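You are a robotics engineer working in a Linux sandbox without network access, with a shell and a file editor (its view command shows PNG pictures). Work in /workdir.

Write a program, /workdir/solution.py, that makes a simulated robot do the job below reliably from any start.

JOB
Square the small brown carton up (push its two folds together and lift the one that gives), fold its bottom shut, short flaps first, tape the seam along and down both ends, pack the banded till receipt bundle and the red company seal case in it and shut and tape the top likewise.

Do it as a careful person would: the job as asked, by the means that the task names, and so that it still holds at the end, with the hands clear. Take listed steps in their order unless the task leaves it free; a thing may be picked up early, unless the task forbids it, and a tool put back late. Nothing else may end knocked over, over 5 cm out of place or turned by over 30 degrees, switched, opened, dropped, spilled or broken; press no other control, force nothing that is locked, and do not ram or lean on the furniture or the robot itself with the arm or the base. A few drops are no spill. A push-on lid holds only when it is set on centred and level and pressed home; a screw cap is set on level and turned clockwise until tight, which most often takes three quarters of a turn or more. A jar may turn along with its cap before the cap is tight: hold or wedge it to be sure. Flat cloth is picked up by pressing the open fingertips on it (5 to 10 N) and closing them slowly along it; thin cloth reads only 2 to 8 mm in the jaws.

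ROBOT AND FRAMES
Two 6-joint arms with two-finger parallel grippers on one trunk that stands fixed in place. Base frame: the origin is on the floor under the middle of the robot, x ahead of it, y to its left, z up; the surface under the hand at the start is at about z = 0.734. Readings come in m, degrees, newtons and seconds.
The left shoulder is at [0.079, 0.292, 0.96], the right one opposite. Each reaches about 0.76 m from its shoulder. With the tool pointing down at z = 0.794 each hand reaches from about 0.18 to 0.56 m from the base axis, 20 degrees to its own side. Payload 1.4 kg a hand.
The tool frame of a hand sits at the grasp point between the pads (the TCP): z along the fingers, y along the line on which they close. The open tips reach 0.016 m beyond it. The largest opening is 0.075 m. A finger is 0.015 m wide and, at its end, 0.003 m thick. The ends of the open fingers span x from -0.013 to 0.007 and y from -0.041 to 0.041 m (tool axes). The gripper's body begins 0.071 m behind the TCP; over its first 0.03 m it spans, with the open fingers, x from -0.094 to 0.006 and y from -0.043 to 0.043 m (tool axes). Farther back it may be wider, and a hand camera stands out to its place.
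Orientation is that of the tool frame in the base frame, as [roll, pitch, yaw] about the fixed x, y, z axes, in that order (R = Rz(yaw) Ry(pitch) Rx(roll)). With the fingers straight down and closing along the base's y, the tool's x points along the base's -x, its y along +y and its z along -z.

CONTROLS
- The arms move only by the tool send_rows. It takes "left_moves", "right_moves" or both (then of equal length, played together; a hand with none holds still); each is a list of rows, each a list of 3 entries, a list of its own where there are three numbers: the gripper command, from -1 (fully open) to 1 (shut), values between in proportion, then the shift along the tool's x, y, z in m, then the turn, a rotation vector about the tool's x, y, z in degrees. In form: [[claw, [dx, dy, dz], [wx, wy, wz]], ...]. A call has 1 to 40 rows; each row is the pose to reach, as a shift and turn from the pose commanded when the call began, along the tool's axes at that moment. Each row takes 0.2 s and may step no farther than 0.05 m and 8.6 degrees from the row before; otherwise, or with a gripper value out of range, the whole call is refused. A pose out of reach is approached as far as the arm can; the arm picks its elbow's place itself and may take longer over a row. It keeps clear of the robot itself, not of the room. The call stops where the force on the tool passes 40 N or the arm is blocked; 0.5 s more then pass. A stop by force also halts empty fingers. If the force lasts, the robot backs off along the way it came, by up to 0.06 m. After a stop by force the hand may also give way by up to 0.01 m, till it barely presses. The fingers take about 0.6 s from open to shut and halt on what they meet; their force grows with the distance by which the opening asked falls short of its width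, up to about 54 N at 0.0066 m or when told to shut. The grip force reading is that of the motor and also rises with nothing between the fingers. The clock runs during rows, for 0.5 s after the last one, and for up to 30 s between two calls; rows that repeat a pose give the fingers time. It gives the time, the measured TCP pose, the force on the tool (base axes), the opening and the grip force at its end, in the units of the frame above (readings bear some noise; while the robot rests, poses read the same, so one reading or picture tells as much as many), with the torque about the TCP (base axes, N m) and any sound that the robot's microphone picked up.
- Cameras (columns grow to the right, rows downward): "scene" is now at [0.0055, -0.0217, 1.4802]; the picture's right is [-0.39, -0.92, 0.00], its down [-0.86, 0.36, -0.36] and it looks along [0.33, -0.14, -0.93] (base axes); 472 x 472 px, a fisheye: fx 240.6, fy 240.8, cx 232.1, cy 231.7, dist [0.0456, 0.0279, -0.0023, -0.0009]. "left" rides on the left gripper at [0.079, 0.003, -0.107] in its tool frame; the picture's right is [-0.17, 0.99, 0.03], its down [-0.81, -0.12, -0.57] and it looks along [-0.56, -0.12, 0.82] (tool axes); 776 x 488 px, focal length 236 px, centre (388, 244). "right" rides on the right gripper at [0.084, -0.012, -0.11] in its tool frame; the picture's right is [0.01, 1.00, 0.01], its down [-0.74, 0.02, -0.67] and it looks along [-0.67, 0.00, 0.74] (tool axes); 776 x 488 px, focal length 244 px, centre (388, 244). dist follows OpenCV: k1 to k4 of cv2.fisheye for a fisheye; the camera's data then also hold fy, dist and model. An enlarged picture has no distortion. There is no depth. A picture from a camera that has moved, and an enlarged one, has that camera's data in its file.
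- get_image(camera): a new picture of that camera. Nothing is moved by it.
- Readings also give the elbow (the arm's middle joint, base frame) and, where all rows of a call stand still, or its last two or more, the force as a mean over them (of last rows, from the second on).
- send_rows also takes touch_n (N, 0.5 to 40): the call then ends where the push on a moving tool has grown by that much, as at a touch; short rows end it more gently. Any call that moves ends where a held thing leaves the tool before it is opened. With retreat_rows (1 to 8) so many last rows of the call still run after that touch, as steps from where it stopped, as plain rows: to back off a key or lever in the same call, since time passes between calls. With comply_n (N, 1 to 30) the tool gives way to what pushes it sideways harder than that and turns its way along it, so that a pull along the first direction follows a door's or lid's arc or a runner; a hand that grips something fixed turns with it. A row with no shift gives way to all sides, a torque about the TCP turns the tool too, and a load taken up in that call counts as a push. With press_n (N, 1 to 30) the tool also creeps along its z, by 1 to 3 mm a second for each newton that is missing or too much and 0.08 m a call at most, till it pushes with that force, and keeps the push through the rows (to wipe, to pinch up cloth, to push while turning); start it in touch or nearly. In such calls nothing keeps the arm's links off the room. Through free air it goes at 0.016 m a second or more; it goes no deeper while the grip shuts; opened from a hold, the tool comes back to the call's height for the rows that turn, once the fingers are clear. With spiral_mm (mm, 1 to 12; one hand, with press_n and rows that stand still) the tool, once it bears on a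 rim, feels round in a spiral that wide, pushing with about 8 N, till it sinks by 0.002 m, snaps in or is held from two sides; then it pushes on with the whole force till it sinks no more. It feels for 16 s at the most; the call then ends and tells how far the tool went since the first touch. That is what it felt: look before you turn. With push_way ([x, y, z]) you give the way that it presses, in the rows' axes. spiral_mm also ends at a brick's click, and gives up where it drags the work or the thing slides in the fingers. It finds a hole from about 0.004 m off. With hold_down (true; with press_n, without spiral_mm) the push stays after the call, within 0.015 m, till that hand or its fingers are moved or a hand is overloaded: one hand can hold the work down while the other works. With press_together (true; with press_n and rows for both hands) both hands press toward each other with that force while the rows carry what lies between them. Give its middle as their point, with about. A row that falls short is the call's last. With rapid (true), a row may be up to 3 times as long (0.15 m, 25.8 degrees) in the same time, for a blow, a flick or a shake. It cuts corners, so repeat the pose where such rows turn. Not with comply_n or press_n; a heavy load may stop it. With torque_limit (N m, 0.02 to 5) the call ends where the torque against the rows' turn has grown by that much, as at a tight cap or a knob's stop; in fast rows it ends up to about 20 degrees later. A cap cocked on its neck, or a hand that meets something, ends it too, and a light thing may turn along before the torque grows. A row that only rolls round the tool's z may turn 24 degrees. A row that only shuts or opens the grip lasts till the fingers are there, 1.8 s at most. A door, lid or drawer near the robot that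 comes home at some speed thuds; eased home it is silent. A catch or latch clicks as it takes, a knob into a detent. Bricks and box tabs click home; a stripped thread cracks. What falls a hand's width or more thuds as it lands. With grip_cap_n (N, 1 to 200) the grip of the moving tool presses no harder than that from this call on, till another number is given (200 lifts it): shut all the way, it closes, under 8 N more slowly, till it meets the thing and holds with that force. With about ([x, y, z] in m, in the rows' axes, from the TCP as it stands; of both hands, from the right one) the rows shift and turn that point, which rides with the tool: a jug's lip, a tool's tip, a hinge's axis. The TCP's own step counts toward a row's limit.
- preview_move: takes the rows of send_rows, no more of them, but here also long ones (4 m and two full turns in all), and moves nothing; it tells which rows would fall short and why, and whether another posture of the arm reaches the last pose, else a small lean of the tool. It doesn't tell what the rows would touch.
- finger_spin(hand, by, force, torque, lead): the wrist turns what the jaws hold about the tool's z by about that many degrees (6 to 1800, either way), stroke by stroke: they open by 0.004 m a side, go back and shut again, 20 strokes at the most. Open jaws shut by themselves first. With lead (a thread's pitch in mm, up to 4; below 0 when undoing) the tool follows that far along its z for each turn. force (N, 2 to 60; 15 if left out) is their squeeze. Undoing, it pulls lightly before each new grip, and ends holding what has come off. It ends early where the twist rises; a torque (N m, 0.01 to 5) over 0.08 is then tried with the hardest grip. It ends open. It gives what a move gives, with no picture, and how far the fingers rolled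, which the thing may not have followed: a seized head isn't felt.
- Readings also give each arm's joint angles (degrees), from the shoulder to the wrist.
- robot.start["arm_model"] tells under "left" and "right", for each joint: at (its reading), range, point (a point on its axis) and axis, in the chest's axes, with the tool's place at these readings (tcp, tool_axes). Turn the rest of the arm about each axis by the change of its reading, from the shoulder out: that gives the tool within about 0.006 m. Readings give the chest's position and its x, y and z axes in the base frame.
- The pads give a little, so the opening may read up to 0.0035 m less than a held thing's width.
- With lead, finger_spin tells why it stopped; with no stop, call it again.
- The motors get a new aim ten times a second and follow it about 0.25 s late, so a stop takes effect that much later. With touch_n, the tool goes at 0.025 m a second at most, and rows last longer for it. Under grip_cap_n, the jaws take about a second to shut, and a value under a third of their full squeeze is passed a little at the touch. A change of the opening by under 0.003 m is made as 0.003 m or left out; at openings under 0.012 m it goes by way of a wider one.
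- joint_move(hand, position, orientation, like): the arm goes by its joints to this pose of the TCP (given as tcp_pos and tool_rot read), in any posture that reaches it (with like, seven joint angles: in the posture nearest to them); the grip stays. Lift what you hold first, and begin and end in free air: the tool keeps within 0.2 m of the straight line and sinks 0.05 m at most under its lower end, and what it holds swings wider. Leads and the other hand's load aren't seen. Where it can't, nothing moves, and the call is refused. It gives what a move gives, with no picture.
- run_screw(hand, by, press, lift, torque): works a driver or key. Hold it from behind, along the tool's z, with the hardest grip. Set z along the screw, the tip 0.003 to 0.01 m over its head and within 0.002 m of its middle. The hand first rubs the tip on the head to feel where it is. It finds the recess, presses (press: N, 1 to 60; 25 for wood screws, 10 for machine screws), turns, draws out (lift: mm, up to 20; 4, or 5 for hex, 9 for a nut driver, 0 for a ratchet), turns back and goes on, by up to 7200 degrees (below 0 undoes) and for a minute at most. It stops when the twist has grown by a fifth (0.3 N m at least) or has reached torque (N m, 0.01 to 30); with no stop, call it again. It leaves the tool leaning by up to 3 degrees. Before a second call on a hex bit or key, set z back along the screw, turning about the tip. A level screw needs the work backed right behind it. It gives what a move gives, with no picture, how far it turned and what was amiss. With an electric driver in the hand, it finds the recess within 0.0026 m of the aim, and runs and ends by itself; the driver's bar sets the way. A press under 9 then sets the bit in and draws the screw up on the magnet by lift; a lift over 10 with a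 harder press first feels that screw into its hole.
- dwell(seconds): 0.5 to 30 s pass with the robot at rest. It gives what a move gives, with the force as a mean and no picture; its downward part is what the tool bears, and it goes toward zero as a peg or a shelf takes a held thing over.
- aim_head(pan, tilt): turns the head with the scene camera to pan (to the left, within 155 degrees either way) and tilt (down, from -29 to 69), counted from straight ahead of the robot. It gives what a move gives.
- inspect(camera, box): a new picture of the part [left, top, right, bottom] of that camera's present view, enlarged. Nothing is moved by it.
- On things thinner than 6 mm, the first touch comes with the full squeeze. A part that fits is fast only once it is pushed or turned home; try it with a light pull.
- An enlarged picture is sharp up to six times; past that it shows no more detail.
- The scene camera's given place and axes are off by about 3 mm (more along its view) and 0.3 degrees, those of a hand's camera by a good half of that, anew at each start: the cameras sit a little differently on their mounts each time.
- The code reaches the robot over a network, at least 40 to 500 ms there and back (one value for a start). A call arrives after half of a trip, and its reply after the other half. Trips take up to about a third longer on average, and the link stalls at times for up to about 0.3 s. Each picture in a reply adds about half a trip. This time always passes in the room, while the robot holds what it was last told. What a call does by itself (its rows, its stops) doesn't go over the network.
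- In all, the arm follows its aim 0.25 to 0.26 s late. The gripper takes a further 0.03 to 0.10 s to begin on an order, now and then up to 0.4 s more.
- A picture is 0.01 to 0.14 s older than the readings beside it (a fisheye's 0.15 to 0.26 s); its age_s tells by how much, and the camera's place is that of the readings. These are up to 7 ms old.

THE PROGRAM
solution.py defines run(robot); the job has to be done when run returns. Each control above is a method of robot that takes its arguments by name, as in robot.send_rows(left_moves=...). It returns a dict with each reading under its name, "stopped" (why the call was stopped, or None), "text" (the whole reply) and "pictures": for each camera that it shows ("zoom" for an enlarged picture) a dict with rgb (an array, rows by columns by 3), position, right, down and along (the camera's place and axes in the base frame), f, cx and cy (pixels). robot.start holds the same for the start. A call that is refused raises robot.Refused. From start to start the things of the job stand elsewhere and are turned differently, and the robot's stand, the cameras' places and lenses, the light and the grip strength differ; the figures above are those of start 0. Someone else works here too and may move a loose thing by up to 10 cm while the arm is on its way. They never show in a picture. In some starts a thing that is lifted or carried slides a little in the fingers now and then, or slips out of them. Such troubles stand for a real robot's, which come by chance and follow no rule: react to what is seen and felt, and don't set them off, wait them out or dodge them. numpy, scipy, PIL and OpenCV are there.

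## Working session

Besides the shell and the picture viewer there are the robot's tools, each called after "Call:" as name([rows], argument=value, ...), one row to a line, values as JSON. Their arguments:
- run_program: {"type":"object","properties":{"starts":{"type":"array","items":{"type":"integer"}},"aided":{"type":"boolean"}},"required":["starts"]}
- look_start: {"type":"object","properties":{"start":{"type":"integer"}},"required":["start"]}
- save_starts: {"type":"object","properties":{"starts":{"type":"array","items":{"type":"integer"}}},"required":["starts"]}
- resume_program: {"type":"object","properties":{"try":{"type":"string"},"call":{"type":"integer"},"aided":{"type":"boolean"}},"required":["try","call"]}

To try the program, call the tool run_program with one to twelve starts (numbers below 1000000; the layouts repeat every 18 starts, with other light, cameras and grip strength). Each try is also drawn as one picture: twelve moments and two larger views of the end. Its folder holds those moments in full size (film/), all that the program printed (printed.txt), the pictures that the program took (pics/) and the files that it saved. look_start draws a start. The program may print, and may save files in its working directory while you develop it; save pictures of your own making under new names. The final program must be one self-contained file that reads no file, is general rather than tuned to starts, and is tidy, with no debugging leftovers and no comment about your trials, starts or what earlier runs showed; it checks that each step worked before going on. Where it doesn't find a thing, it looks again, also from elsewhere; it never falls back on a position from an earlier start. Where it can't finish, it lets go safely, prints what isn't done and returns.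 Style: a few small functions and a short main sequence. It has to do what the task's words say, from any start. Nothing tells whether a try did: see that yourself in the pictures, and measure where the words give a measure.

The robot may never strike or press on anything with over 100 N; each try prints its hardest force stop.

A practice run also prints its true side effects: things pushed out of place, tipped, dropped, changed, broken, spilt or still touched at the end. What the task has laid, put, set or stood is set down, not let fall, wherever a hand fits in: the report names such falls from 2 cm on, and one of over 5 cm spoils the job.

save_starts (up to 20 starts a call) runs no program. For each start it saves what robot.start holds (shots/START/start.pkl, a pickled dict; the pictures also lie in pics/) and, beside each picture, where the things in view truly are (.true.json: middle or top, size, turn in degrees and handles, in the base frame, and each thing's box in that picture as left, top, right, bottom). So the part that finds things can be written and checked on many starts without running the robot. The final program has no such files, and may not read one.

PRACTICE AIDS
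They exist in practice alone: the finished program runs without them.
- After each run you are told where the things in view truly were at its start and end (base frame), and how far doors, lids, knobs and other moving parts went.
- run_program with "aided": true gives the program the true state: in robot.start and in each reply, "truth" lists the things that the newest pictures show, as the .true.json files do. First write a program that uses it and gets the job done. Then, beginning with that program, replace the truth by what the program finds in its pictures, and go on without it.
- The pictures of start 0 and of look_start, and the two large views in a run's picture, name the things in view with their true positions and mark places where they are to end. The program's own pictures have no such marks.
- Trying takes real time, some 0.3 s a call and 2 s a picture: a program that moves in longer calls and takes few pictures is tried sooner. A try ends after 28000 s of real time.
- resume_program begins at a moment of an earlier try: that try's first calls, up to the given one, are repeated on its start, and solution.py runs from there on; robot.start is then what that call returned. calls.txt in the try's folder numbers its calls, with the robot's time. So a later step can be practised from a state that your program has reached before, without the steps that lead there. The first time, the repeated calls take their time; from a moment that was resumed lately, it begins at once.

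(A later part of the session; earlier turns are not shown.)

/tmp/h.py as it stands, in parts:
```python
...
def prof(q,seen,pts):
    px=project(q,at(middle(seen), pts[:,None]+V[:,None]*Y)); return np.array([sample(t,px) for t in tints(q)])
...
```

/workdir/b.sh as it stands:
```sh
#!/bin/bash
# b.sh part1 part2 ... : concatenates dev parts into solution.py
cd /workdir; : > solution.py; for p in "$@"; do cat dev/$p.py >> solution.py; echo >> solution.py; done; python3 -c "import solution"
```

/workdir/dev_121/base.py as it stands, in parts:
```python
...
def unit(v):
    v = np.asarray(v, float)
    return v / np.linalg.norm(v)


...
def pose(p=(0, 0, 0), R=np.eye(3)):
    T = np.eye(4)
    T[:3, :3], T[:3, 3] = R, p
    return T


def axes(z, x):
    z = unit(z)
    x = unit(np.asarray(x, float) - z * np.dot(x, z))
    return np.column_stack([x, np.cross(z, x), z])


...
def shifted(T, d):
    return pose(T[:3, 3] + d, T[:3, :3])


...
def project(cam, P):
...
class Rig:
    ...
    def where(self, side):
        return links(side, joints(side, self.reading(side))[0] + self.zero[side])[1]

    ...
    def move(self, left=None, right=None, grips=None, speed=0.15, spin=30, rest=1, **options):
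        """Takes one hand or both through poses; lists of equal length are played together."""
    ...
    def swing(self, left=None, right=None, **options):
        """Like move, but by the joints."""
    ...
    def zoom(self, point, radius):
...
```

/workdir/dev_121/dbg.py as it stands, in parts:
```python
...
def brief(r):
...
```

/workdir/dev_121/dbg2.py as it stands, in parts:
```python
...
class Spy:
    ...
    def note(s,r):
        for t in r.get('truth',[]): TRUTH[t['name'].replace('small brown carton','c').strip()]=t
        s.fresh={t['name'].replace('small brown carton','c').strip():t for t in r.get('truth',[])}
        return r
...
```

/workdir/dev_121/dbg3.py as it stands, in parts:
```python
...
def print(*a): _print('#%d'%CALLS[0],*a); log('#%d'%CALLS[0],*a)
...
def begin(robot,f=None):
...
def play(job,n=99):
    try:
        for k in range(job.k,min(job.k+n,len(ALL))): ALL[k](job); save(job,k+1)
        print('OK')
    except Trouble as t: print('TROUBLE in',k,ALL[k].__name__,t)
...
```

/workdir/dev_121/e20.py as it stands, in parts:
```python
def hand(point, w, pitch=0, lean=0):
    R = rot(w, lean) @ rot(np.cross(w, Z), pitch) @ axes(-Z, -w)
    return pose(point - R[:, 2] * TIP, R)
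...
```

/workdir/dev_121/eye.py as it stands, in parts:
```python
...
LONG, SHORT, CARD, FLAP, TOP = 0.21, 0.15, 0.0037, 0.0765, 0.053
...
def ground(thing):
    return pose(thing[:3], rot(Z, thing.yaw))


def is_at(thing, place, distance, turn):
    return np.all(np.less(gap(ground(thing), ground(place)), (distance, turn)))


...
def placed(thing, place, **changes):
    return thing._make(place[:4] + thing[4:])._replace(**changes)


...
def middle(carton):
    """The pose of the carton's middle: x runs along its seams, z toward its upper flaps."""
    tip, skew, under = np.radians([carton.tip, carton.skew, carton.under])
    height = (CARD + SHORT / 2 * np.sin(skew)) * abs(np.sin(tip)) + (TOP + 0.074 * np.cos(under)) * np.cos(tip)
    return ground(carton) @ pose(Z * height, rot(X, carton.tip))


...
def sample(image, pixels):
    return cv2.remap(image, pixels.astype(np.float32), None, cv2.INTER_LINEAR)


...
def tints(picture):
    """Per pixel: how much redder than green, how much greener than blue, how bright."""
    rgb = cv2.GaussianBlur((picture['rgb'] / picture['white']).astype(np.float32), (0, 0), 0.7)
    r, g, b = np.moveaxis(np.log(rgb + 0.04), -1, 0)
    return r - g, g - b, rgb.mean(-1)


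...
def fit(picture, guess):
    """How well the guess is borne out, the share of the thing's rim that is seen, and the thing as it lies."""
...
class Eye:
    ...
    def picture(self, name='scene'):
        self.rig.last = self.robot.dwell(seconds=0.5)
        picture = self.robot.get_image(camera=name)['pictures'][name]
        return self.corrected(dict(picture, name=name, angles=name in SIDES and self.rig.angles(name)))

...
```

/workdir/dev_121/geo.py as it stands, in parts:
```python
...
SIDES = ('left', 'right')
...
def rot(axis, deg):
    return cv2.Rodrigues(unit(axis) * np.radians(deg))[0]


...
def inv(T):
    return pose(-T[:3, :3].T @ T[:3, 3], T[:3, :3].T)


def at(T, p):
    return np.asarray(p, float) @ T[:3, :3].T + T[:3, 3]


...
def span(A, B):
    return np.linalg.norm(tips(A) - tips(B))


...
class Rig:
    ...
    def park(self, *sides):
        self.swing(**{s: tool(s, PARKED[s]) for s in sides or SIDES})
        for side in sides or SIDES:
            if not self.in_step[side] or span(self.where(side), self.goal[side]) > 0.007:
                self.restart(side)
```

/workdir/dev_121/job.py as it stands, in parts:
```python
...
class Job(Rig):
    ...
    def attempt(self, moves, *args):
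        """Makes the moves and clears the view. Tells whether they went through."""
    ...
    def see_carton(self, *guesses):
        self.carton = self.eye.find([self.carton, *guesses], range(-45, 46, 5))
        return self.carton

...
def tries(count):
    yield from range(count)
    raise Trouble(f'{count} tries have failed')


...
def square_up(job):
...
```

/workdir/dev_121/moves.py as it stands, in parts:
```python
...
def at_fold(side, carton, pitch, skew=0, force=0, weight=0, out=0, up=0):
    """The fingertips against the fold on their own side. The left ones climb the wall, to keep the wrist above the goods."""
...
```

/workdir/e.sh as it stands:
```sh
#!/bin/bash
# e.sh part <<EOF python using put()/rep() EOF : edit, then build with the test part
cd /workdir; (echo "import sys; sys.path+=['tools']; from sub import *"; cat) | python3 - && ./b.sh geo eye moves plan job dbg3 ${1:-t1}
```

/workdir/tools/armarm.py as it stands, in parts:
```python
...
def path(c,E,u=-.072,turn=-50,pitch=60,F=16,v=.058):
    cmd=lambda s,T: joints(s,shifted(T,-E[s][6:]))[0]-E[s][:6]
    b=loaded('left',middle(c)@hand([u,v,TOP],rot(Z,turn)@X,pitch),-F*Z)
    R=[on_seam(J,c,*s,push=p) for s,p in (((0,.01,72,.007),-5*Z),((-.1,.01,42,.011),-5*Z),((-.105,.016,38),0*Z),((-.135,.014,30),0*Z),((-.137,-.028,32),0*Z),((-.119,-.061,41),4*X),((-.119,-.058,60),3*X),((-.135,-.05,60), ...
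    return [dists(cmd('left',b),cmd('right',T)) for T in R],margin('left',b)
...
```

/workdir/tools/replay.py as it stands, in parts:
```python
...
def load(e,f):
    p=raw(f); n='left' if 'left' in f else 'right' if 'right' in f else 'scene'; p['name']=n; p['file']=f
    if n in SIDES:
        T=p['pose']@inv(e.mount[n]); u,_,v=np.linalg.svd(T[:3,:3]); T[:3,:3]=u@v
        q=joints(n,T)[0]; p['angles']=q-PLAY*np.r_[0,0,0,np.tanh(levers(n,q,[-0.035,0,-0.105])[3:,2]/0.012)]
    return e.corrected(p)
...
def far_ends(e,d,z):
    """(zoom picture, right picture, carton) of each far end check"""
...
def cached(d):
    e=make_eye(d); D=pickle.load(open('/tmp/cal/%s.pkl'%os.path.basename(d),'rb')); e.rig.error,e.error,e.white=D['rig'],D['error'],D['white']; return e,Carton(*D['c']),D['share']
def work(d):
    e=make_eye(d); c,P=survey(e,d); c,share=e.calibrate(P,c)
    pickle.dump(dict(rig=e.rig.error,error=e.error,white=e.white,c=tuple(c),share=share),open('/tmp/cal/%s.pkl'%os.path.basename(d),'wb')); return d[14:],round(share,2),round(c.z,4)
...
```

View /tmp/m.png

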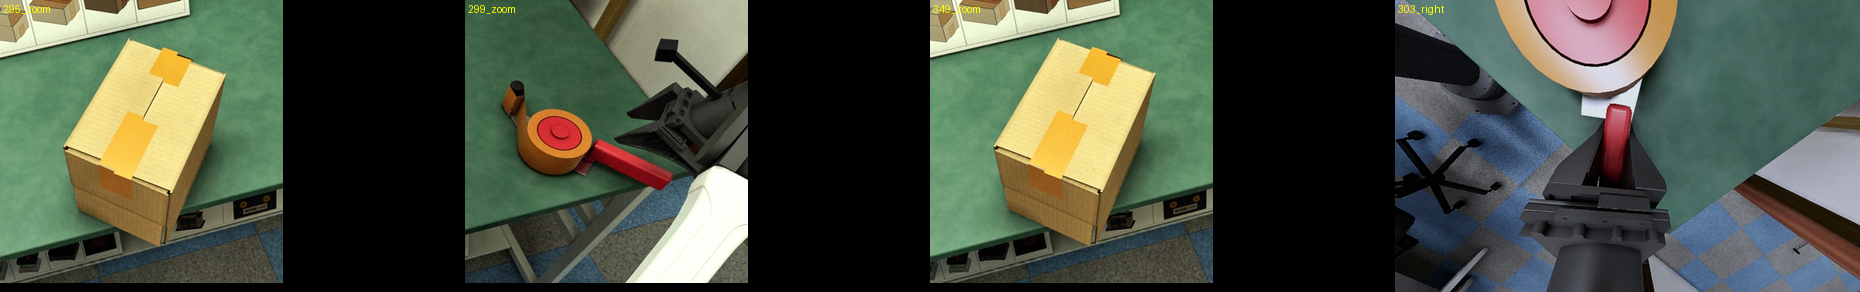

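```bash
cd /workdir; ./e.sh all <<'E'
rep('job','''        lanes = at(frame, np.add(points, np.multiply.outer([[0], [-0.045], [0.045]], Y)))
''','''        lanes = at(frame, np.add(points, np.multiply.outer([[-0.007], [0.007], [-0.045], [0.045]], Y)))
''','''        note('lane', picture, orange[0] - orange[1:].max(0))
        return (orange[0] - orange[1:].max(0) > 0.14).all()
''','''        note('lane', picture, orange[:2].min(0) - orange[2:].max(0))
        return (orange[:2].min(0) - orange[2:].max(0) > 0.14).all()
''','''"""Whether the seam and both ends are more orange all along the tape's way than beside it."""''','''"""Whether the card is more orange on both sides of the seam than farther out, all along and down both ends."""''')
E
export PYTHONPATH=$PYTHONPATH:/workdir/tools; cat > /tmp/j.py <<'E'
from replay import *
D=pickle.load(open('/tmp/prof.pkl','rb')); V=np.arange(-0.06,0.0601,0.002)
def f(P):
    y=2*P[0]+P[1]; g=lambda v:np.array([np.interp(v,V,r) for r in y]); return np.minimum(g(-.007),g(.007))-np.maximum(g(-.045),g(.045))
print('TAPED',' '.join('%d%s:%.2f'%(n,k,v) for v,n,k in sorted((f(P).min(),n,k) for n,k,P in D if k!='bare')[:8]))
pts=np.linspace([-0.095, 0, TOP], [0.095, 0, TOP], 20)
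work('/workdir/runs/121_start224')
for d,k,fs in (('121_start224',0,(295,349)),('114_start223',1,(500,552))):
    d='/workdir/runs/'+d; e,c,_=cached(d); carton=far_ends(e,d,c.z)[k][2]
    for n in fs:
        q=load(e,d+'/pics/%d_zoom.png'%n); px=project(q,at(middle(fit(q,carton)[2]), pts[:,None]+V[:,None]*Y)); print(n,f(np.array([sample(t,px) for t in tints(q)])).round(2))
E
python3 /tmp/j.py; awk '/^def hold_shut/,0' dev/moves.py | sed -n '15,200p'
```

```text
TAPED 1far:-0.10 202near:0.16 215near:0.25 128far:0.32 220near:0.33 200far:0.33 2far:0.40 214far:0.42
295 [ 0.66  0.73  0.76  0.82  0.85  0.86  0.91  0.95 -0.06 -0.08 -0.05 -0.08 -0.12 -0.06 -0.05  0.05  1.12  1.11  1.1   1.15]
349 [ 0.67  0.72  0.77  0.81  0.85  0.89  0.91  0.96 -0.07 -0.07 -0.07 -0.1  -0.1  -0.04 -0.05  0.04  1.12  1.14  1.11  1.15]
500 [ 0.8   0.78  0.83  0.9   0.92  0.95 -0.07 -0.07 -0.07 -0.07  0.59  1.12  1.17  1.17  1.19  1.2   1.22  1.22  1.25  1.25]
552 [0.79 0.77 0.82 0.89 0.92 0.94 0.99 1.01 1.05 1.09 1.1  1.12 1.17 1.18 1.18 1.22 1.22 1.22 1.23 1.25]
```

Call:
run_program(starts=[224,218], aided=true)

```text
start 224: the program ran to its end; ended at 1337 s after 593 calls; force stops 0; side effects: none; picture: runs/123_start224/film.png
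truly, at the start (base frame, m): small brown carton middle [0.522, -0.103, 0.735], turned -100.0 degrees; banded till receipt bundle middle [0.523, 0.275, 0.758], turned 1.0 degrees; small brown carton inside top [0.478, -0.095, 0.811], turned -100.0 degrees; red company seal case middle [0.507, 0.179, 0.751], turned -95.0 degrees; small brown carton back bottom flap middle [0.407, -0.234, 0.744], turned to 0.0 degrees (shut 90.0, open 0.0); small brown carton right bottom flap middle [0.406, -0.265, 0.737], turned to -0.0 degrees (shut 90.0, open 0.0); small brown carton front bottom flap middle [0.434, -0.087, 0.735], turned to 0.0 degrees (shut 90.0, open 0.0); small brown carton left bottom flap middle [0.444, -0.058, 0.741], turned to 0.0 degrees (shut 90.0, open 0.0); small brown carton back wall middle [0.495, -0.25, 0.744], turned to 178.0 degrees (shut 90.0, open 0.0); small brown carton left wall middle [0.527, -0.073, 0.741], turned to 2.0 degrees (shut 90.0, open 0.0); small brown carton back top flap middle [0.582, -0.266, 0.744], turned to 0.0 degrees (shut 90.0, open 0.0); small brown carton front top flap middle [0.609, -0.119, 0.735], turned to 0.0 degrees (shut 90.0, open 0.0); small brown carton left top flap middle [0.611, -0.088, 0.741], turned to 0.0 degrees (shut 90.0, open 0.0)
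truly, at the end (base frame, m): small brown carton middle [0.494, -0.094, 0.785], turned -47.0 degrees
truly, parts that move: small brown carton back bottom flap turns from 90 (shut) to 0 (open) degrees: 0 at the start, -12.5 to 90.4 on the way, 90.1 at the end; small brown carton right bottom flap turns from 90 (shut) to 0 (open) degrees: -0 at the start, -0 to 164.3 on the way, 89.7 at the end; small brown carton front bottom flap turns from 90 (shut) to 0 (open) degrees: 0 at the start, -5.7 to 90.4 on the way, 90 at the end; small brown carton left bottom flap turns from 90 (shut) to 0 (open) degrees: 0 at the start, 0 to 162.9 on the way, 89.9 at the end; small brown carton back wall turns from 90 (shut) to 0 (open) degrees: 178 at the start, 45 to 178 on the way, 92.6 at the end; small brown carton left wall turns from 90 (shut) to 0 (open) degrees: 2 at the start, 2 to 135 on the way, 87.4 at the end; small brown carton back top flap turns from 90 (shut) to 0 (open) degrees: 0 at the start, -0.3 to 90.4 on the way, 90.3 at the end; small brown carton front top flap turns from 90 (shut) to 0 (open) degrees: 0 at the start, -14.2 to 90.4 on the way, 90.4 at the end
#593 OK

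start 218: the program ran to its end; ended at 405 s after 167 calls; force stops 0; side effects: none; picture: runs/123_start218/film.png
truly, at the start (base frame, m): small brown carton middle [0.314, -0.157, 0.734], turned -108.0 degrees; banded till receipt bundle middle [0.46, 0.186, 0.756], turned -115.0 degrees; small brown carton inside top [0.271, -0.144, 0.81], turned -108.0 degrees; red company seal case middle [0.357, 0.219, 0.75], turned 125.0 degrees; small brown carton back wall middle [0.269, -0.3, 0.743], turned to 178.0 degrees (shut 90.0, open 0.0); small brown carton left wall middle [0.323, -0.129, 0.74], turned to 2.0 degrees (shut 90.0, open 0.0); small brown carton front top flap middle [0.399, -0.184, 0.734], turned to 0.0 degrees (shut 90.0, open 0.0); small brown carton left top flap middle [0.404, -0.154, 0.74], turned to 0.0 degrees (shut 90.0, open 0.0); small brown carton back top flap middle [0.353, -0.327, 0.743], turned to 0.0 degrees (shut 90.0, open 0.0); small brown carton front bottom flap middle [0.229, -0.131, 0.734], turned to 0.0 degrees (shut 90.0, open 0.0); small brown carton left bottom flap middle [0.242, -0.103, 0.74], turned to 0.0 degrees (shut 90.0, open 0.0); small brown carton back bottom flap middle [0.184, -0.274, 0.743], turned to 0.0 degrees (shut 90.0, open 0.0); carton leaflet middle [0.661, -0.278, 0.865], turned -82.0 degrees; outgoing goods tray middle [0.411, 0.165, 0.738], turned 88.0 degrees; red tape gun middle [0.331, -0.609, 0.761], turned 12.0 degrees
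truly, at the end (base frame, m): small brown carton middle [0.412, -0.128, 0.734], turned -100.0 degrees; banded till receipt bundle middle [0.46, 0.186, 0.756], turned -115.0 degrees; small brown carton inside top [0.368, -0.121, 0.81], turned -100.0 degrees; red company seal case middle [0.357, 0.219, 0.75], turned 125.0 degrees; small brown carton right bottom flap middle [0.298, -0.292, 0.739], turned to 0.0 degrees (shut 90.0, open 0.0); small brown carton back bottom flap middle [0.299, -0.261, 0.747], turned to 0.0 degrees (shut 90.0, open 0.0); small brown carton right wall middle [0.382, -0.306, 0.739], turned to 3.7 degrees (shut 90.0, open 0.0); small brown carton back wall middle [0.387, -0.276, 0.747], turned to 176.3 degrees (shut 90.0, open 0.0); red tape gun middle [0.464, -0.609, 0.761], turned 30.0 degrees
truly, parts that move: small brown carton back wall turns from 90 (shut) to 0 (open) degrees: 178 at the start, 157.2 to 178 on the way, 176.3 at the end; small brown carton left wall turns from 90 (shut) to 0 (open) degrees: 2 at the start, 2 to 22.8 on the way, 3.7 at the end; small brown carton front top flap turns from 90 (shut) to 0 (open) degrees: 0 at the start, -0.1 to 0.8 on the way, 0.4 at the end; small brown carton left top flap turns from 90 (shut) to 0 (open) degrees: 0 at the start, 0 to 0.1 on the way, 0 at the end; small brown carton back top flap turns from 90 (shut) to 0 (open) degrees: 0 at the start, 0 to 0.1 on the way, 0.1 at the end; small brown carton front bottom flap turns from 90 (shut) to 0 (open) degrees: 0 at the start, 0 to 1.1 on the way, 0.7 at the end; small brown carton left bottom flap turns from 90 (shut) to 0 (open) degrees: 0 at the start, -0.6 to 0 on the way, -0.3 at the end; small brown carton back bottom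 flap turns from 90 (shut) to 0 (open) degrees: 0 at the start, 0 to 0 on the way, 0 at the end
#91 PUSHED leaflet [3. 0. 0.] -1.0 since 90
#109 square: the carton does not give
#139 square: a fold has slipped off the fingertips
#154 square: a fold has slipped off the fingertips
#167 TROUBLE in 1 square_up 9 tries have failed
```

```bash
cd /workdir && cut -c1-230 runs/123_start218/log.txt; echo; grep -n "steer\|grip\|lane\|weight\|survey\|hand \|tape_seam" runs/123_start224/log.txt | cut -c1-260
```

```text
 #12 see 0.78 (0.288 -0.224 0.734 -108 90 2 0 0 0 0 0) | BW=178 [ 0.291 -0.228  0.738] y-108.0 t0
 #64 still 0.75 0 mm 0
 survey 0.70 (0.288 -0.230 0.731 -108) {'left': array([ 0.833,  0.469, -0.163, -0.36 , -2.327, -0.174, -0.005,  0.003, -0.001]), 'right': array([-0.433,  0.39 , -0.104,  1.226, -2.075, -0.093,  0.004,  0.005,  0.002])}
 #67 see 0.74 (0.327 -0.606 0.731 13) | ([0.331, -0.609, 0.761], 12.0, 0)
 #68 see 0.74 (0.288 -0.230 0.731 -108 90 2 0 0 0 0 0) | BW=178 [ 0.291 -0.228  0.738] y-108.0 t0
 place -0 (0.420 -0.160 0.731 -47)
 place 2 (0.390 -0.210 0.731 -100)
 place 4 (0.460 -0.610 0.731 30)
 #69 see 0.75 (0.327 -0.606 0.731 13) | ([0.331, -0.609, 0.761], 12.0, 0)
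 #71 still 0.74 1 mm 0
   weight 4.6 r e[-11   3 -13] F[-1  0 -8]
   weight 4.7 r e[-10   4 -14] F[ -1   1 -10]
 #82 see 0.88 (0.458 -0.605 0.731 31) | ([0.464, -0.609, 0.761], 30.0, 0)
=== #82 t=188 1 square_up
 #83 see 0.74 (0.288 -0.230 0.731 -108 90 2 0 0 0 0 0) | BW=178 [ 0.291 -0.228  0.738] y-108.0 t0
 #85 still 0.70 0 mm 0
 #88 see 1.00 (0.363 -0.207 0.731 -86 90 2 0 0 0 0 0) | BW=178 [ 0.367 -0.205  0.738] y-86.0 t0
 #90 still 0.62 1 mm 0
#91 PUSHED leaflet [3. 0. 0.] -1.0 since 90
 #93 see 0.95 (0.410 -0.210 0.731 -92 90 2 0 0 0 0 0) | 
 #95 still 0.91 1 mm 0
 #98 see 0.99 (0.399 -0.211 0.731 -97 90 2 0 0 0 0 0) | BW=178 [ 0.403 -0.209  0.738] y-97.0 t0
 #100 still 1.00 0 mm 0
   square 13 [-195.   -4.   -1.] [165.  -9.  53.] span 365 lag 38
   square 15 [-195.   -4.   -1.] [162. -13.  55.] span 361 lag 41
   square 17 [-194.   -4.   -1.] [159. -15.  56.] span 358 lag 44
   square 19 [-194.   -4.   -1.] [159. -15.  56.] span 357 lag 51
   square 21 [-193.   -5.   -1.] [158. -15.  56.] span 356 lag 58
#109 square: the carton does not give
 #118 see 0.93 (0.406 -0.208 0.731 -97 90 2 0 0 0 0 0) | BW=176 [ 0.408 -0.206  0.741] y-97.0 t0
 #120 still 0.96 0 mm 0
   square 13 [-196.   -6.   -1.] [150. -13.  59.] span 351 lag 21
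 #128 see 0.88 (0.403 -0.238 0.731 -97 90 2 0 0 0 0 0) | BW=175 [ 0.404 -0.236  0.742] y-97.0 t0
 #130 still 0.85 0 mm 0
 #133 see 0.98 (0.387 -0.212 0.731 -97 90 2 0 0 0 0 0) | BW=176 [ 0.39  -0.209  0.742] y-97.0 t0
 #135 still 0.95 0 mm 0
   square 13 [-196.   -5.   -1.] [136. -18.  66.] span 339 lag 6
#139 square: a fold has slipped off the fingertips
 #148 see 0.94 (0.391 -0.193 0.731 -98 90 8 0 0 0 0 0) | BW=172 [ 0.395 -0.191  0.746] y-98.0 t0
 #150 still 0.93 0 mm 0
   square 13 [-194.   -4.   -1.] [136. -21.  66.] span 338 lag 6
#154 square: a fold has slipped off the fingertips
 #163 see 0.92 (0.399 -0.164 0.731 -99 90 8 0 0 0 0 0) | 
 #165 still 0.82 0 mm 0
#167 TROUBLE in 1 square_up 9 tries have failed

3: survey 0.91 (0.501 -0.177 0.733 -100) {'left': array([ 0.071, -0.461,  1.7  ,  0.449,  0.703,  2.903,  0.002, -0.007,  0.001]), 'right': array([ 0.054,  0.385, -0.034,  1.061, -0.461, -3.187, -0.001,  0.003,  0.001])}
11:   weight 5.1 r e[-20   8 -28] F[-1  0 -8]
12:   weight 5.2 r e[-20   9 -29] F[-1  0 -9]
47:=== #194 t=420 5 tape_seam
53:   grip -1.1 0.7 -9.6 0.22 true [ 4. -5. 30.] droop -0.3
54:   weight 5.4 r e[-10  -2 -29] F[-2  0 -9]
55:   weight 5.7 r e[-10  -2 -30] F[ 0  2 -8]
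57: #220 hand 0.76 (0.428 -0.149 0.733 -40 0 87 46 90 46 90 0) [3. 2. 0.] l e[-2  0  1] F[1 1 4] BBF=46 FBF=44 LBF=93 RBF=94 RW=87 [ 0.431 -0.149  0.859] y-41.0 t90
58: #222 hand 0.42 (0.424 -0.148 0.733 -40 0 86 46 90 46 90 0) [-0. -0.  0.] l e[ 46 -64  80] F[-3  2 17] BBF=90 FBF=89 LBF=93 RBF=94 RW=87 [ 0.431 -0.149  0.86 ] y-41.0 t90
59:   grip -0.5 -3.1 -0.5 0.98 true [-1. -0. 28.] droop 0.5
62:   steer 7 [98. -0.  6.]
64:   steer 10 [57.  6.  7.]
65:   steer 9 [23.  2.  7.]
66:   steer 10 [-7.  3.  8.]
68:   steer 11 [-50.   2.   8.]
70:   steer 9 [-96.   5.   8.]
75:  lane [ 0.71  0.72  0.74  0.68  0.73  0.75  0.82  0.84  0.88  0.91  0.95  0.95  0.83 -0.05 -0.08 -0.12 -0.05 -0.06  0.03  1.15  1.1   1.08  1.14]
79:   grip -3.7 6.8 -17.0 0.37 true [ 4. -6. 30.] droop -0.2
80:   weight 5.6 r e[-11  -2 -30] F[-1  1 -8]
81:   weight 5.9 r e[-11  -2 -32] F[-1  0 -9]
83: #270 hand 0.85 (0.432 -0.148 0.733 -39 0 87 88 90 90 90 0) [4. 2. 0.] l e[0 0 1] F[2 0 4] BBF=90 FBF=90 LBF=93 RBF=94 RW=87 [ 0.436 -0.148  0.859] y-40.0 t90
84: #272 hand 0.54 (0.426 -0.147 0.733 -39 0 87 78 90 90 90 0) [-1. -1.  0.] l e[ 42 -54  79] F[-2  1 19] BBF=90 FBF=90 LBF=93 RBF=94 RW=87 [ 0.435 -0.148  0.859] y-40.0 t90
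85:   grip 0.0 -3.2 0.1 1.00 true [-1.  0. 28.] droop 0.8
87:   steer 7 [100.   2.   6.]
89:   steer 8 [58.  4.  8.]
92:   steer 8 [25.  3.  8.]
94:   steer 9 [-7.  3.  8.]
96:   steer 10 [-50.   3.   9.]
98:   steer 9 [-99.   6.   8.]
103:  lane [0.72 0.71 0.71 0.65 0.78 0.79 0.83 0.85 0.88 0.9  0.95 0.91 0.98 1.03 1.   1.   1.11 1.12 1.09 1.13 1.14 1.11 1.12]
104:  lane [0.95 0.96 0.93]
117: #337 hand 0.87 (0.515 0.275 0.737 1 0.124 0.055 0.042) [1. 0. 0.] l e[2 0 2] F[-12   2   0] FTF=-11 LW=87
121:  lane 0.35
125: #358 hand 0.95 (0.498 0.177 0.737 84 0.090 0.033 0.028) [-2. -3.  0.] l e[2 0 3] F[-9  2  0] FTF=-11 RW=87 [ 0.439 -0.146  0.785] y-46.0 t90
129:  lane 0.52
150:=== #449 t=1001 11 tape_seam
154:   grip -0.5 -2.1 -4.8 0.77 true [ 4. -6. 31.] droop -0.3
155:   weight 5.7 r e[-11  -2 -30] F[ 0  0 -8]
156:   weight 5.7 r e[ -9  -1 -31] F[ 0  0 -9]
158: #466 hand 0.83 (0.437 -0.152 0.733 -47 0 90 47 90 46 90 90) [8. 2. 0.] l e[-1  0  2] F[0 2 3] BTF=47 FTF=50 LTF=94 RTF=94 RW=87 [ 0.44  -0.149  0.785] y-47.0 t90
159: #468 hand 0.55 (0.430 -0.148 0.733 -46 0 90 44 90 46 90 90) [-0. -0.  0.] l e[ 44 -56  68] F[ 0 -1 17] BTF=90 FTF=90 LTF=94 RTF=94 RW=87 [ 0.44  -0.149  0.785] y-47.0 t90
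160:   grip -0.2 -3.2 3.4 1.00 true [-1.  1. 29.] droop 0.7
163:   steer 7 [97. -0.  6.]
165:   steer 10 [58.  5.  7.]
167:   steer 10 [26.  2.  7.]
169:   steer 11 [-3.  3.  8.]
171:   steer 12 [-44.   4.   7.]
173:   steer 9 [-95.   4.   8.]
177:  lane [ 0.74  0.7   0.8   0.67  0.62  0.71  0.78  0.76  0.81 -0.06 -0.05 -0.08 -0.06  0.39  0.98  1.04  1.05  1.06  1.1   1.06  1.07  1.1   1.15]
181:   grip -0.7 -2.0 -3.7 0.78 true [ 4. -6. 30.] droop -0.4
182:   weight 5.7 r e[-10  -3 -30] F[-1  0 -9]
183:   weight 5.8 r e[-11  -3 -31] F[-2  0 -9]
185: #516 hand 0.89 (0.438 -0.151 0.733 -46 0 90 88 90 90 90 90) [7. 2. 0.] l e[-1  1  2] F[1 1 2] BTF=90 FTF=90 LTF=94 RTF=94 RW=87 [ 0.441 -0.149  0.785] y-47.0 t90
186: #518 hand 0.59 (0.431 -0.148 0.733 -46 0 90 78 90 90 90 90) [-0. -0.  0.] l e[ 38 -49  67] F[-4  4 19] BTF=90 FTF=90 LTF=94 RTF=94 RW=87 [ 0.441 -0.149  0.785] y-47.0 t90
187:   grip 0.0 -3.0 3.3 1.00 true [-1.  0. 27.] droop 0.6
190:   steer 7 [99. -0.  7.]
192:   steer 11 [59.  6.  8.]
194:   steer 9 [26.  4.  8.]
196:   steer 9 [-2.  3.  9.]
198:   steer 10 [-45.   4.   8.]
200:   steer 9 [-96.   4.   9.]
205:  lane [0.74 0.7  0.73 0.67 0.66 0.69 0.76 0.77 0.8  0.87 0.86 0.88 0.95 0.96 0.96 1.05 1.07 1.07 1.09 1.08 1.07 1.13 1.11]
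206:  lane [0.95 0.82 0.83]
210:   weight 5.8 r e[-10   1 -22] F[ 0  0 -8]
211:   weight 6.3 r e[-10   1 -25] F[-1 -1 -8]
214:   weight 3.2 r e[-13   8 -20] F[ 0  0 -6]
215:   weight 2.0 r e[ -2   2 -13] F[-2  1 -7]
218:   weight 4.9 r e[-16   9 -29] F[ 0  0 -9]
219:   weight 5.5 r e[-20   8 -33] F[-1  0 -9]
```

```bash
cd /workdir && awk '/^def square/{exit} {print}' dev/moves.py; grep -n "^def " dev/moves.py | tail -14
```

```text
# ---------------------------------------------------------------- moves on the carton

PITCHES, CREASING = (20, 30, 40, 50, 60), (15, 30, 46, 33, 20)


def hovering(way, height):
    return [above(way[0], height), *way, above(way[-1], height)]


def slide(job, carton, place):
    """Drags, under the fingertips, that end of the flat carton which is the farther from its place."""
    ends = ([at(ground(state), [along, 0, 2 * CARD]) for state in (carton, place)] for along in (0.12, -0.12))
    start, end = max(ends, key=lambda pair: np.linalg.norm(pair[1] - pair[0]))
    away, push = unit((start - BASE['right']) * [1, 1, 0]), 2.5 * unit(end - start) - 5 * Z
    before, first, last, after = easiest('right', (hovering([hand(p, rot(Z, turn) @ away, pitch) for p in (start, end)], 0.08)
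                                                   for turn in (0, -80, 80) for pitch in (0, 10, 20)))
    job.jaws['right'] = 0.01
    job.approach(carton, right=before)
    job.move(right=[first, loaded('right', first, -5 * Z), loaded('right', last, push), last, after], speed=0.07)


def at_fold(side, carton, pitch, skew=0, force=0, weight=0, out=0, up=0):
    """The fingertips against the fold on their own side. The left ones climb the wall, to keep the wrist above the goods."""
    G, wall = ground(carton), rot(Y, -skew) @ X
    diagonal, climb = X * LONG + wall * SHORT, wall * np.interp(skew, [48, 100], [0, 0.04])
    fold, push = X * (skew / 2400 - (LONG + SHORT) / 2), unit(diagonal) * force
    out += 0.006 * np.sin(np.radians(pitch))
    if side == 'left':
        T = hand(fold + climb + [-out - 0.002, 0, 0.003 + up], Y, pitch, -np.interp(skew, [48, 115], [35, 50]))
        push = push * X - Z * 0.4 * force
    else:
        T, push = hand(fold + diagonal + [out + 0.0035, 0, 0.005 + up], Y, pitch, 47), -push
    return loaded(side, G @ T, G[:3, :3] @ push - Z * weight)


157:def at_end(side, carton, across, lean, pitch, force=0, out=0, up=0):
165:def carry(job, carton, place, tip):
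191:def with_gun(job, G, grip, push=(0, 0, 0)):
197:def lift_gun(job, gun, grip):
211:def set_gun(job, gun, grip):
219:def on_seam(job, carton, along, up, slope, across=-0.001, push=(0, 0, 0)):
226:def tape(job, carton, offset=0):
271:def on_item(item, pitch, lean=0):
278:def grip_on(item):
285:def pick_up(job, item):
295:def bring_near(job, item, place):
304:def pack(job, item, carton, floor):
332:def centre(job, carton):
343:def hold_shut(job, carton):
```

```bash
cd /workdir && python3 - <<'E'
import glob,re,os
for f in sorted(glob.glob('runs/*/log.txt')):
    r=os.path.basename(os.path.dirname(f))
    if int(r[:3])<87 or r.startswith('113'): continue
    L=re.findall(r'square (\d+) .*span (\d+) lag (\d+)|(square: \w+ \w+ \w+)',open(f).read())
    if L: print(r.replace('_start','/'),' '.join(m[3][8:] if m[3] else '%s:%s/%s'%m[:3] for m in L),end=' || ')
E
echo; grep -l "square:" runs/1*/printed.txt | tr '\n' ' '; cat dev/t1.py dev/t2.py; sed -n 219,269p dev/moves.py
```

```text
087/11 13:357/29 15:356/34 17:353/36 || 087/17 13:362/38 15:358/41 17:355/45 || 087/2 13:363/33 15:361/38 17:354/37 || 087/3 13:360/34 15:355/37 || 087/5 13:361/31 15:359/35 17:354/37 || 087/6 13:360/33 15:357/38 17:352/38 || 091/1 13:360/44 15:356/48 || 091/17 13:361/35 15:359/41 17:353/41 || 091/2 13:363/38 15:357/39 17:356/45 19:353/48 || 091/3 13:359/35 15:356/39 17:356/45 || 091/5 13:360/34 15:354/32 || 091/6 13:362/37 15:357/38 17:355/45 || 094/10 13:360/26 15:359/31 17:358/36 19:351/35 || 094/13 13:358/33 15:357/36 17:352/38 || 094/14 13:359/22 15:358/26 17:357/31 19:355/35 || 094/15 13:360/33 15:358/37 17:352/38 || 094/3 13:361/33 15:358/37 17:355/41 || 094/5 13:360/30 15:359/35 17:352/34 || 094/7 13:359/24 15:357/29 17:356/34 || 094/9 13:360/30 15:359/35 17:353/35 || 095/16 13:357/25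 15:355/29 || 095/20 stopped in row 13:361/29 15:359/34 17:354/34 || 095/24 13:360/35 15:358/39 17:354/43 || 095/25 13:360/28 15:358/33 17:356/36 19:349/35 || 095/31 13:359/32 15:357/37 17:353/40 || 095/35 13:362/33 15:361/39 17:354/37 || 096/31 13:358/37 15:354/40 || 097/18 13:360/35 15:358/41 17:352/41 || 097/26 13:357/26 15:356/31 17:355/37 || 097/38 13:361/33 15:361/40 17:355/40 || 097/42 13:361/39 15:359/45 17:354/47 || 097/49 13:361/34 15:360/40 17:358/46 19:352/45 || 097/53 13:363/40 15:361/45 17:355/46 || 101/109 13:361/47 15:357/52 17:356/61 || 101/114 13:360/37 15:358/43 17:353/45 || 102/114 13:362/41 15:356/44 17:355/51 || 102/126 13:358/26 15:356/33 17:355/39 || 102/127 13:361/46 15:357/51 17:354/58 || 102/128 13:339/8 a fold has 13:360/32 15:359/39 17:356/43 || 102/138 13:360/27 15:359/32 17:358/38 19:356/42 || 102/143 13:363/39 15:361/44 17:356/45 || 103/114 13:362/40 15:360/47 17:354/48 || 103/138 13:360/28 15:359/34 17:358/39 19:350/38 || 103/143 13:363/35 15:362/42 17:360/46 19:354/46 || 103/147 13:360/35 15:358/41 17:354/44 || 103/149 13:359/34 15:358/40 17:352/41 || 103/151 13:359/32 15:358/38 17:354/41 || 109/201 13:362/35 15:360/40 17:354/41 || 109/202 13:363/44 15:359/48 17:357/56 19:356/63 21:355/71 || 109/204 13:358/36 15:357/43 17:351/46 || 123/218 13:365/38 15:361/41 17:358/44 19:357/51 21:356/58 the carton does 13:351/21 13:339/6 a fold has 13:338/6 a fold has || 123/224 13:357/28 15:355/34 || 
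runs/102_start128/printed.txt runs/104_start201/printed.txt runs/112_start216/printed.txt runs/121_start218/printed.txt runs/123_start218/printed.txt def run(robot): play(begin(robot),5)
def run(robot):
    job=begin(robot,'109_start201/S82.pkl'); res={}
    for k in range(24):
        for _ in range(3):
            c=job.see_carton()
            if is_at(c,job.lying,.02,8): break
            job.attempt(slide,c,job.lying)
        H=lambda *s:[at_fold(side,c,5,*s) for side in SIDES]
        sp=(.02,.04,.06)[k%3]; job.jaws.update(left=0,right=.005)
        job.swing(*H(0,0,0,.012,.08)); job.move(*H(0,0,0,.012,.01),speed=.1); job.move(*H(0,0,2,.012),speed=.04)
        try:
            job.move(H(0,7,5,.01)[0],H(0,13,4.5,-.008)[1],speed=sp); r=int(np.linalg.norm(job.last['right_force']))
            job.move(*H(0,0,1,.004),speed=.06)
        except Trouble as t: r=str(t)[11:17]+re.search(r'at \d+ N',str(t))[0]
        res.setdefault(sp,[]).append(r); job.move(*H(0,0,0,.02,.08)); job.park()
    for k,v in res.items(): print(k,v)
def on_seam(job, carton, along, up, slope, across=-0.001, push=(0, 0, 0)):
    """The gun with its roller in the plane of the seam, its handle rising by the slope."""
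    M = middle(carton)
    G = M @ pose([along, across, TOP + up], axes(-Y, rot(Y, slope) @ X)) @ pose(-ROLLER)
    return with_gun(job, G, job.gun_grip, M[:3, :3] @ push)


def tape(job, carton, offset=0):
    """Rolls tape up one end, along the seam and down the other end, and cuts it; the left hand holds the flaps down."""
    def roll(*stations, push=(0, 0, 0), speed=0.03):
        job.move(right=[on_seam(job, track, *station, push=push) for station in stations], speed=speed)

    def steer(across, *stations):
        """Pressing on the top bends the arm sideways, so the roller is led back after each stretch."""
        for along, slope in stations:
            roll((along, 0.01, slope, across), push=-5 * Z)
            note('steer', job, across, job.roller(track))
            across += np.clip(0.8 * (0.004 - job.roller(track)[1]), -0.01, 0.01)
        return across

    track = placed(carton, (*at(ground(carton), Y * offset), carton.yaw))
    beside = middle(carton) @ hand([-0.072, 0.058, TOP], rot(Z, -50) @ X, 60)
    ready = on_seam(job, carton, 0.15, 0.03, 75)
    aside = bent('right', ready, [-30, 0, 0, 0, 0, 0])
    job.swing(right=aside)
    try:
        hold_shut(job, carton)
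        job.swing(right=ready)
        job.look_at_gun()
        roll((0.145, -0.066, 92), (0.119, -0.066, 92), speed=0.06)
        roll((0.119, -0.066, 92), (0.119, -0.016, 92), push=-4.5 * X)
        roll((0.122, -0.01, 92), (0.122, 0.016, 92), (0.105, 0.016, 90, 0.003), speed=0.06)
        across = steer(0.007, (0.102, 90), (0.06, 88))
        job.move(left=above(job.where('left'), 0.02))
        job.jaws['left'] = 0.012
        job.move(left=[above(beside, 0.03), beside, loaded('left', beside, -16 * Z)], speed=0.06)
        steer(across, (0.03, 80), (0, 72), (-0.05, 57))
        steer(0.009, (-0.1, 42))
        roll((-0.105, 0.016, 38), (-0.135, 0.014, 30), (-0.135, -0.013, 30), (-0.119, -0.013, 32), speed=0.06)
        roll((-0.119, -0.013, 32), push=4 * X)
        roll((-0.137, -0.013, 32), (-0.137, -0.028, 32), (-0.119, -0.028, 32), speed=0.06)
        roll((-0.119, -0.028, 32), (-0.119, -0.046, 35), (-0.119, -0.061, 41), push=4 * X)
        roll((-0.119, -0.058, 60), push=3 * X)
        roll((-0.135, -0.05, 60), speed=0.1)
    finally:
        with suppress(Trouble):
            job.move(right=above(job.goal['right'], TOP + 0.045 - job.roller(carton)[2]), speed=0.1)
        job.move(right=ready, speed=0.1)
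        job.move(left=[job.where('left'), backed(job.where('left'), 0.02), bent('left', beside, [0, -10, 0, 0, 0, 0])], speed=0.08)
        job.swing(right=aside)
```

```bash
cd /workdir; cat > dev/t2.py <<'E'
def run(robot):
    job=begin(robot,'123_start218/S82.pkl'); job.carton=job.lying
    def wall():
        job.eye.zoom(job.carton); T=job.robot.fresh
        for n,t in T.items():
            if 'wall' in n: return round(180-t['now'] if 'back' in n else t['now'],1)
    for gap_,dy,up in ((.011,.003,0),(.024,-.006,0),(.024,-.002,.004),(.005,0,0),(.016,.0055,0),(.024,-.006,0),(.024,.0095,0)):
        for _ in range(3):
            c=job.see_carton()
            if is_at(c,job.lying,.025,8): break
            job.attempt(slide,c,job.lying)
        def H(l,r=None):
            T=at_fold('right',c,5,*(r or l)); d=T[:3,1]*-np.sign(T[2,1])*dy
            return at_fold('left',c,5,*l),shifted(T,d+Z*(up+max(0,2*dy*.73)))
        job.jaws.update(left=0,right=gap_); o=[]
        job.swing(*H((0,0,0,.012,.08))); w0=wall()
        for cam,p in (('scene',job.eye.zoom(c)),('right',job.eye.picture('right')),('left',job.eye.picture('left'))):
            _,sh,s=fit(p,c._replace(skew=6)); o.append('%s %.1f (%.2f)'%(cam,s.skew,sh))
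        try:
            job.move(*H((0,0,0,.012,.01)),speed=.1); job.move(*H((0,0,2,.012)),speed=.04)
            job.move(*H((0,7,5,.01),(0,13,4.5,-.008)),speed=.04); o.append('| %.0f %s'%(span(*map(job.where,SIDES))*1e3,wall()))
            for force in (13,15,17,19):
                job.move(*H((0,force-5,5,.01),(20,force,1,-.008)),speed=.025); lag=span(job.where('right'),job.goal['right']); w=wall()
                o.append('| %d: %.0f/%.0f %s'%(force,span(*map(job.where,SIDES))*1e3,lag*1e3,w))
                if lag<.012 or w and w>17: break
            job.move(*H((5,6,2)),speed=.04); job.move(*H((0,0,0,.015)),speed=.04)
        except Trouble as t: o.append(str(t)[:40])
        print(gap_,dy,up,'from',w0,*o); job.move(*H((0,0,0,.03,.08))); job.park()
E
./e.sh t2 </dev/null
```

```text
(no output)
```

Call:
resume_program(try="123_start218", call=167, aided=true)

```text
start 218: the program ran to its end; ended at 708 s after 172 calls; force stops 1, the hardest at 40 N; side effects: none; picture: runs/124_start218/film.png
truly, at the start (base frame, m): small brown carton middle [0.314, -0.157, 0.734], turned -108.0 degrees; banded till receipt bundle middle [0.46, 0.186, 0.756], turned -115.0 degrees; small brown carton inside top [0.271, -0.144, 0.81], turned -108.0 degrees; red company seal case middle [0.357, 0.219, 0.75], turned 125.0 degrees; small brown carton back wall middle [0.269, -0.3, 0.743], turned to 178.0 degrees (shut 90.0, open 0.0); small brown carton left wall middle [0.323, -0.129, 0.74], turned to 2.0 degrees (shut 90.0, open 0.0); small brown carton front top flap middle [0.399, -0.184, 0.734], turned to 0.0 degrees (shut 90.0, open 0.0); small brown carton left top flap middle [0.404, -0.154, 0.74], turned to 0.0 degrees (shut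 90.0, open 0.0); small brown carton back top flap middle [0.353, -0.327, 0.743], turned to 0.0 degrees (shut 90.0, open 0.0); small brown carton front bottom flap middle [0.229, -0.131, 0.734], turned to 0.0 degrees (shut 90.0, open 0.0); small brown carton left bottom flap middle [0.242, -0.103, 0.74], turned to 0.0 degrees (shut 90.0, open 0.0); small brown carton back bottom flap middle [0.184, -0.274, 0.743], turned to 0.0 degrees (shut 90.0, open 0.0); carton leaflet middle [0.661, -0.278, 0.865], turned -82.0 degrees; outgoing goods tray middle [0.411, 0.165, 0.738], turned 88.0 degrees; red tape gun middle [0.331, -0.609, 0.761], turned 12.0 degrees
truly, at the end (base frame, m): small brown carton middle [0.414, -0.146, 0.734], turned -100.0 degrees; banded till receipt bundle middle [0.46, 0.186, 0.756], turned -115.0 degrees; small brown carton inside top [0.37, -0.138, 0.81], turned -100.0 degrees; red company seal case middle [0.357, 0.219, 0.75], turned 125.0 degrees; small brown carton right bottom flap middle [0.299, -0.308, 0.746], turned to -0.0 degrees (shut 90.0, open 0.0); small brown carton back bottom flap middle [0.301, -0.276, 0.761], turned to 0.0 degrees (shut 90.0, open 0.0); small brown carton right wall middle [0.383, -0.322, 0.746], turned to 9.2 degrees (shut 90.0, open 0.0); small brown carton back wall middle [0.388, -0.291, 0.762], turned to 170.8 degrees (shut 90.0, open 0.0); red tape gun middle [0.464, -0.609, 0.761], turned 30.0 degrees
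truly, parts that move: small brown carton back wall turns from 90 (shut) to 0 (open) degrees: 178 at the start, 150 to 178 on the way, 170.8 at the end; small brown carton left wall turns from 90 (shut) to 0 (open) degrees: 2 at the start, 2 to 30 on the way, 9.2 at the end; small brown carton front top flap turns from 90 (shut) to 0 (open) degrees: 0 at the start, -0.1 to 0.8 on the way, 0.3 at the end; small brown carton left top flap turns from 90 (shut) to 0 (open) degrees: 0 at the start, 0 to 0.1 on the way, 0 at the end; small brown carton back top flap turns from 90 (shut) to 0 (open) degrees: 0 at the start, 0 to 0.1 on the way, 0.1 at the end; small brown carton front bottom flap turns from 90 (shut) to 0 (open) degrees: 0 at the start, 0 to 1.1 on the way, 0.6 at the end; small brown carton left bottom flap turns from 90 (shut) to 0 (open) degrees: 0 at the start, -0.6 to 0 on the way, -0.3 at the end; small brown carton back bottom flap turns from 90 (shut) to 0 (open) degrees: 0 at the start, 0 to 0 on the way, 0 at the end
#101 0.011 0.003 0 from 3.7 scene 3.6 (0.94) right 3.8 (0.95) left 4.0 (0.95) | 368 4.1 | 13: 359/24 25.3
#118 0.024 -0.006 0 from 5.5 scene 5.4 (0.95) right 6.2 (0.91) left 5.9 (0.92) | 341 6.3 stopped in row 8 (right hand): the held 
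#146 0.024 -0.002 0.004 from 10.3 scene 10.1 (0.90) right 10.0 (0.92) left 10.5 (0.96) stopped in row 6 (right hand): the force
#177 0.005 0 0 from 3.4 scene 3.5 (0.96) right 2.9 (0.94) left 3.8 (0.78) | 363 4.0 | 13: 343/10 23.0
#208 0.016 0.0055 0 from 10.6 scene 10.1 (0.90) right 10.6 (0.93) left 11.1 (0.92) | 342 18.7 | 13: 341/8 18.8
#234 0.024 -0.006 0 from 10.7 scene 10.4 (0.88) right 10.7 (0.92) left 11.1 (0.71) | 371 6.8 | 13: 359/27 30.0
#252 0.024 0.0095 0 from 7.1 scene 6.8 (0.94) right 7.3 (0.95) left 7.5 (0.57) | 371 7.0 | 13: 359/17 29.8
```

```bash
cd /workdir; cat > dev/t2.py <<'E'
def run(robot):
    global note
    job=begin(robot,'123_start224/S194.pkl'); old=note
    def true_roller():
        job.eye.picture('right'); g=TRUTH['red tape gun']; c=TRUTH['c']; R=rot(Z,c['yaw']); C=pose(c['centre']+R@Y*.075,R)
        G=job.where('right')@inv(job.gun_grip); x=unit(np.subtract(g['centre'],g['handles'][0])); h=unit([.094,.018,0]); y0=G[:3,:3]@np.cross(Z,h); z=unit(np.cross(x,y0))
        T=inv(C)@pose(g['centre'],axes(z,x)@axes(Z,h).T)
        return 'true',((at(T,[.1415,-.051,0])-Z*TOP)*1e3).round(),'axis',np.degrees(T[[0,2],2]).round(1),'believed axis',np.degrees((inv(C)@G)[[0,2],2]).round(1),'F',job.last['right_force'],brief()[:14]
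    def note(kind,*a):
        old(kind,*a)
        if kind=='steer' and isinstance(a[0],Job): log('      ',*true_roller())
    play(job,1)
E
./e.sh t2 <<'E'
rep('eye','''TABLE = 0.734
''','''TABLE, FLAT = 0.734, 2
''',"defaults=(90, 2, 0, 0, 0, 0, 0)","defaults=(90, FLAT, 0, 0, 0, 0, 0)","thing.skew > 5 and","thing.skew > FLAT and")
rep('moves','''def at_fold(side''','''def proud(carton):
    """By how much the right jaws have to open wider, for the upper fingertip to meet a fold that has risen already."""
    return np.clip((carton.skew - FLAT) * 0.0036, 0, 0.07)


def at_fold(side''','''    G, wall = ground(carton), rot(Y, -skew) @ X
''','''    G, wall = ground(carton), rot(Y, -max(skew, carton.skew - FLAT)) @ X
''','''(LONG + SHORT) / 2), unit(diagonal)''','''(LONG + SHORT * np.cos(np.radians(carton.skew))) / 2), unit(diagonal)''',
'''        T, push = hand(fold + diagonal + [out + 0.0035, 0, 0.005 + up], Y, pitch, 47), -push
''','''        T = hand(fold + diagonal + [out + 0.0035, 0, 0.005 + up] + unit(X - Z) * proud(carton) / 2, Y, pitch, 47)
        push = -push
''','''job.jaws.update(left=0, right=0.005)''','''job.jaws.update(left=0, right=0.005 + proud(carton))''',
'''    for force in range(13, 23, 2):
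''','''    spans = []
    for force in range(13, 25, 2):
''','''        if span(*map(job.where, SIDES)) < 0.356:
''','''        spans.append(span(*map(job.where, SIDES)))
        if spans[-1] < max(0.356, spans[0] - 0.005):
''')
put('job','''def square_up(job):
    carton = job.see_carton()
    for _ in tries(14):
        if is_at(carton, job.lying, 0.02, 8):
            job.attempt(square, carton)
            job.carton, *guesses = (carton._replace(skew=skew) for skew in (6, 30, 60))
        else:
            job.attempt(slide, carton, job.lying)
            guesses = [placed(carton, job.lying)]
        carton = job.see_carton(*guesses)
        if carton.skew > 40:
            return
''')
E
sed -n 59,75p runs/123_start224/log.txt | cut -c1-80; grep -n "skew" dev/plan.py
```

```text
   grip -0.5 -3.1 -0.5 0.98 true [-1. -0. 28.] droop 0.5
   heard  rip, rip
   heard  rip
   steer 7 [98. -0.  6.]
   heard  rip
   steer 10 [57.  6.  7.]
   steer 9 [23.  2.  7.]
   steer 10 [-7.  3.  8.]
   heard  snap, rip
   steer 11 [-50.   2.   8.]
   heard  rip, rip
   steer 9 [-96.   5.   8.]
   heard  rip
   heard  rip
   heard  rip, snap
 #252 see 0.95 (0.429 -0.147 0.733 -40 0 87 82 90 90 90 0) | FBF=90
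  lane [ 0.71  0.72  0.74  0.68  0.73  0.75  0.82  0.84  0.88  0.91  0.95  0.95 
97:    true_up(job, place._replace(skew=60), place)
101:    stand_up(job, place._replace(skew=60), standing)
```

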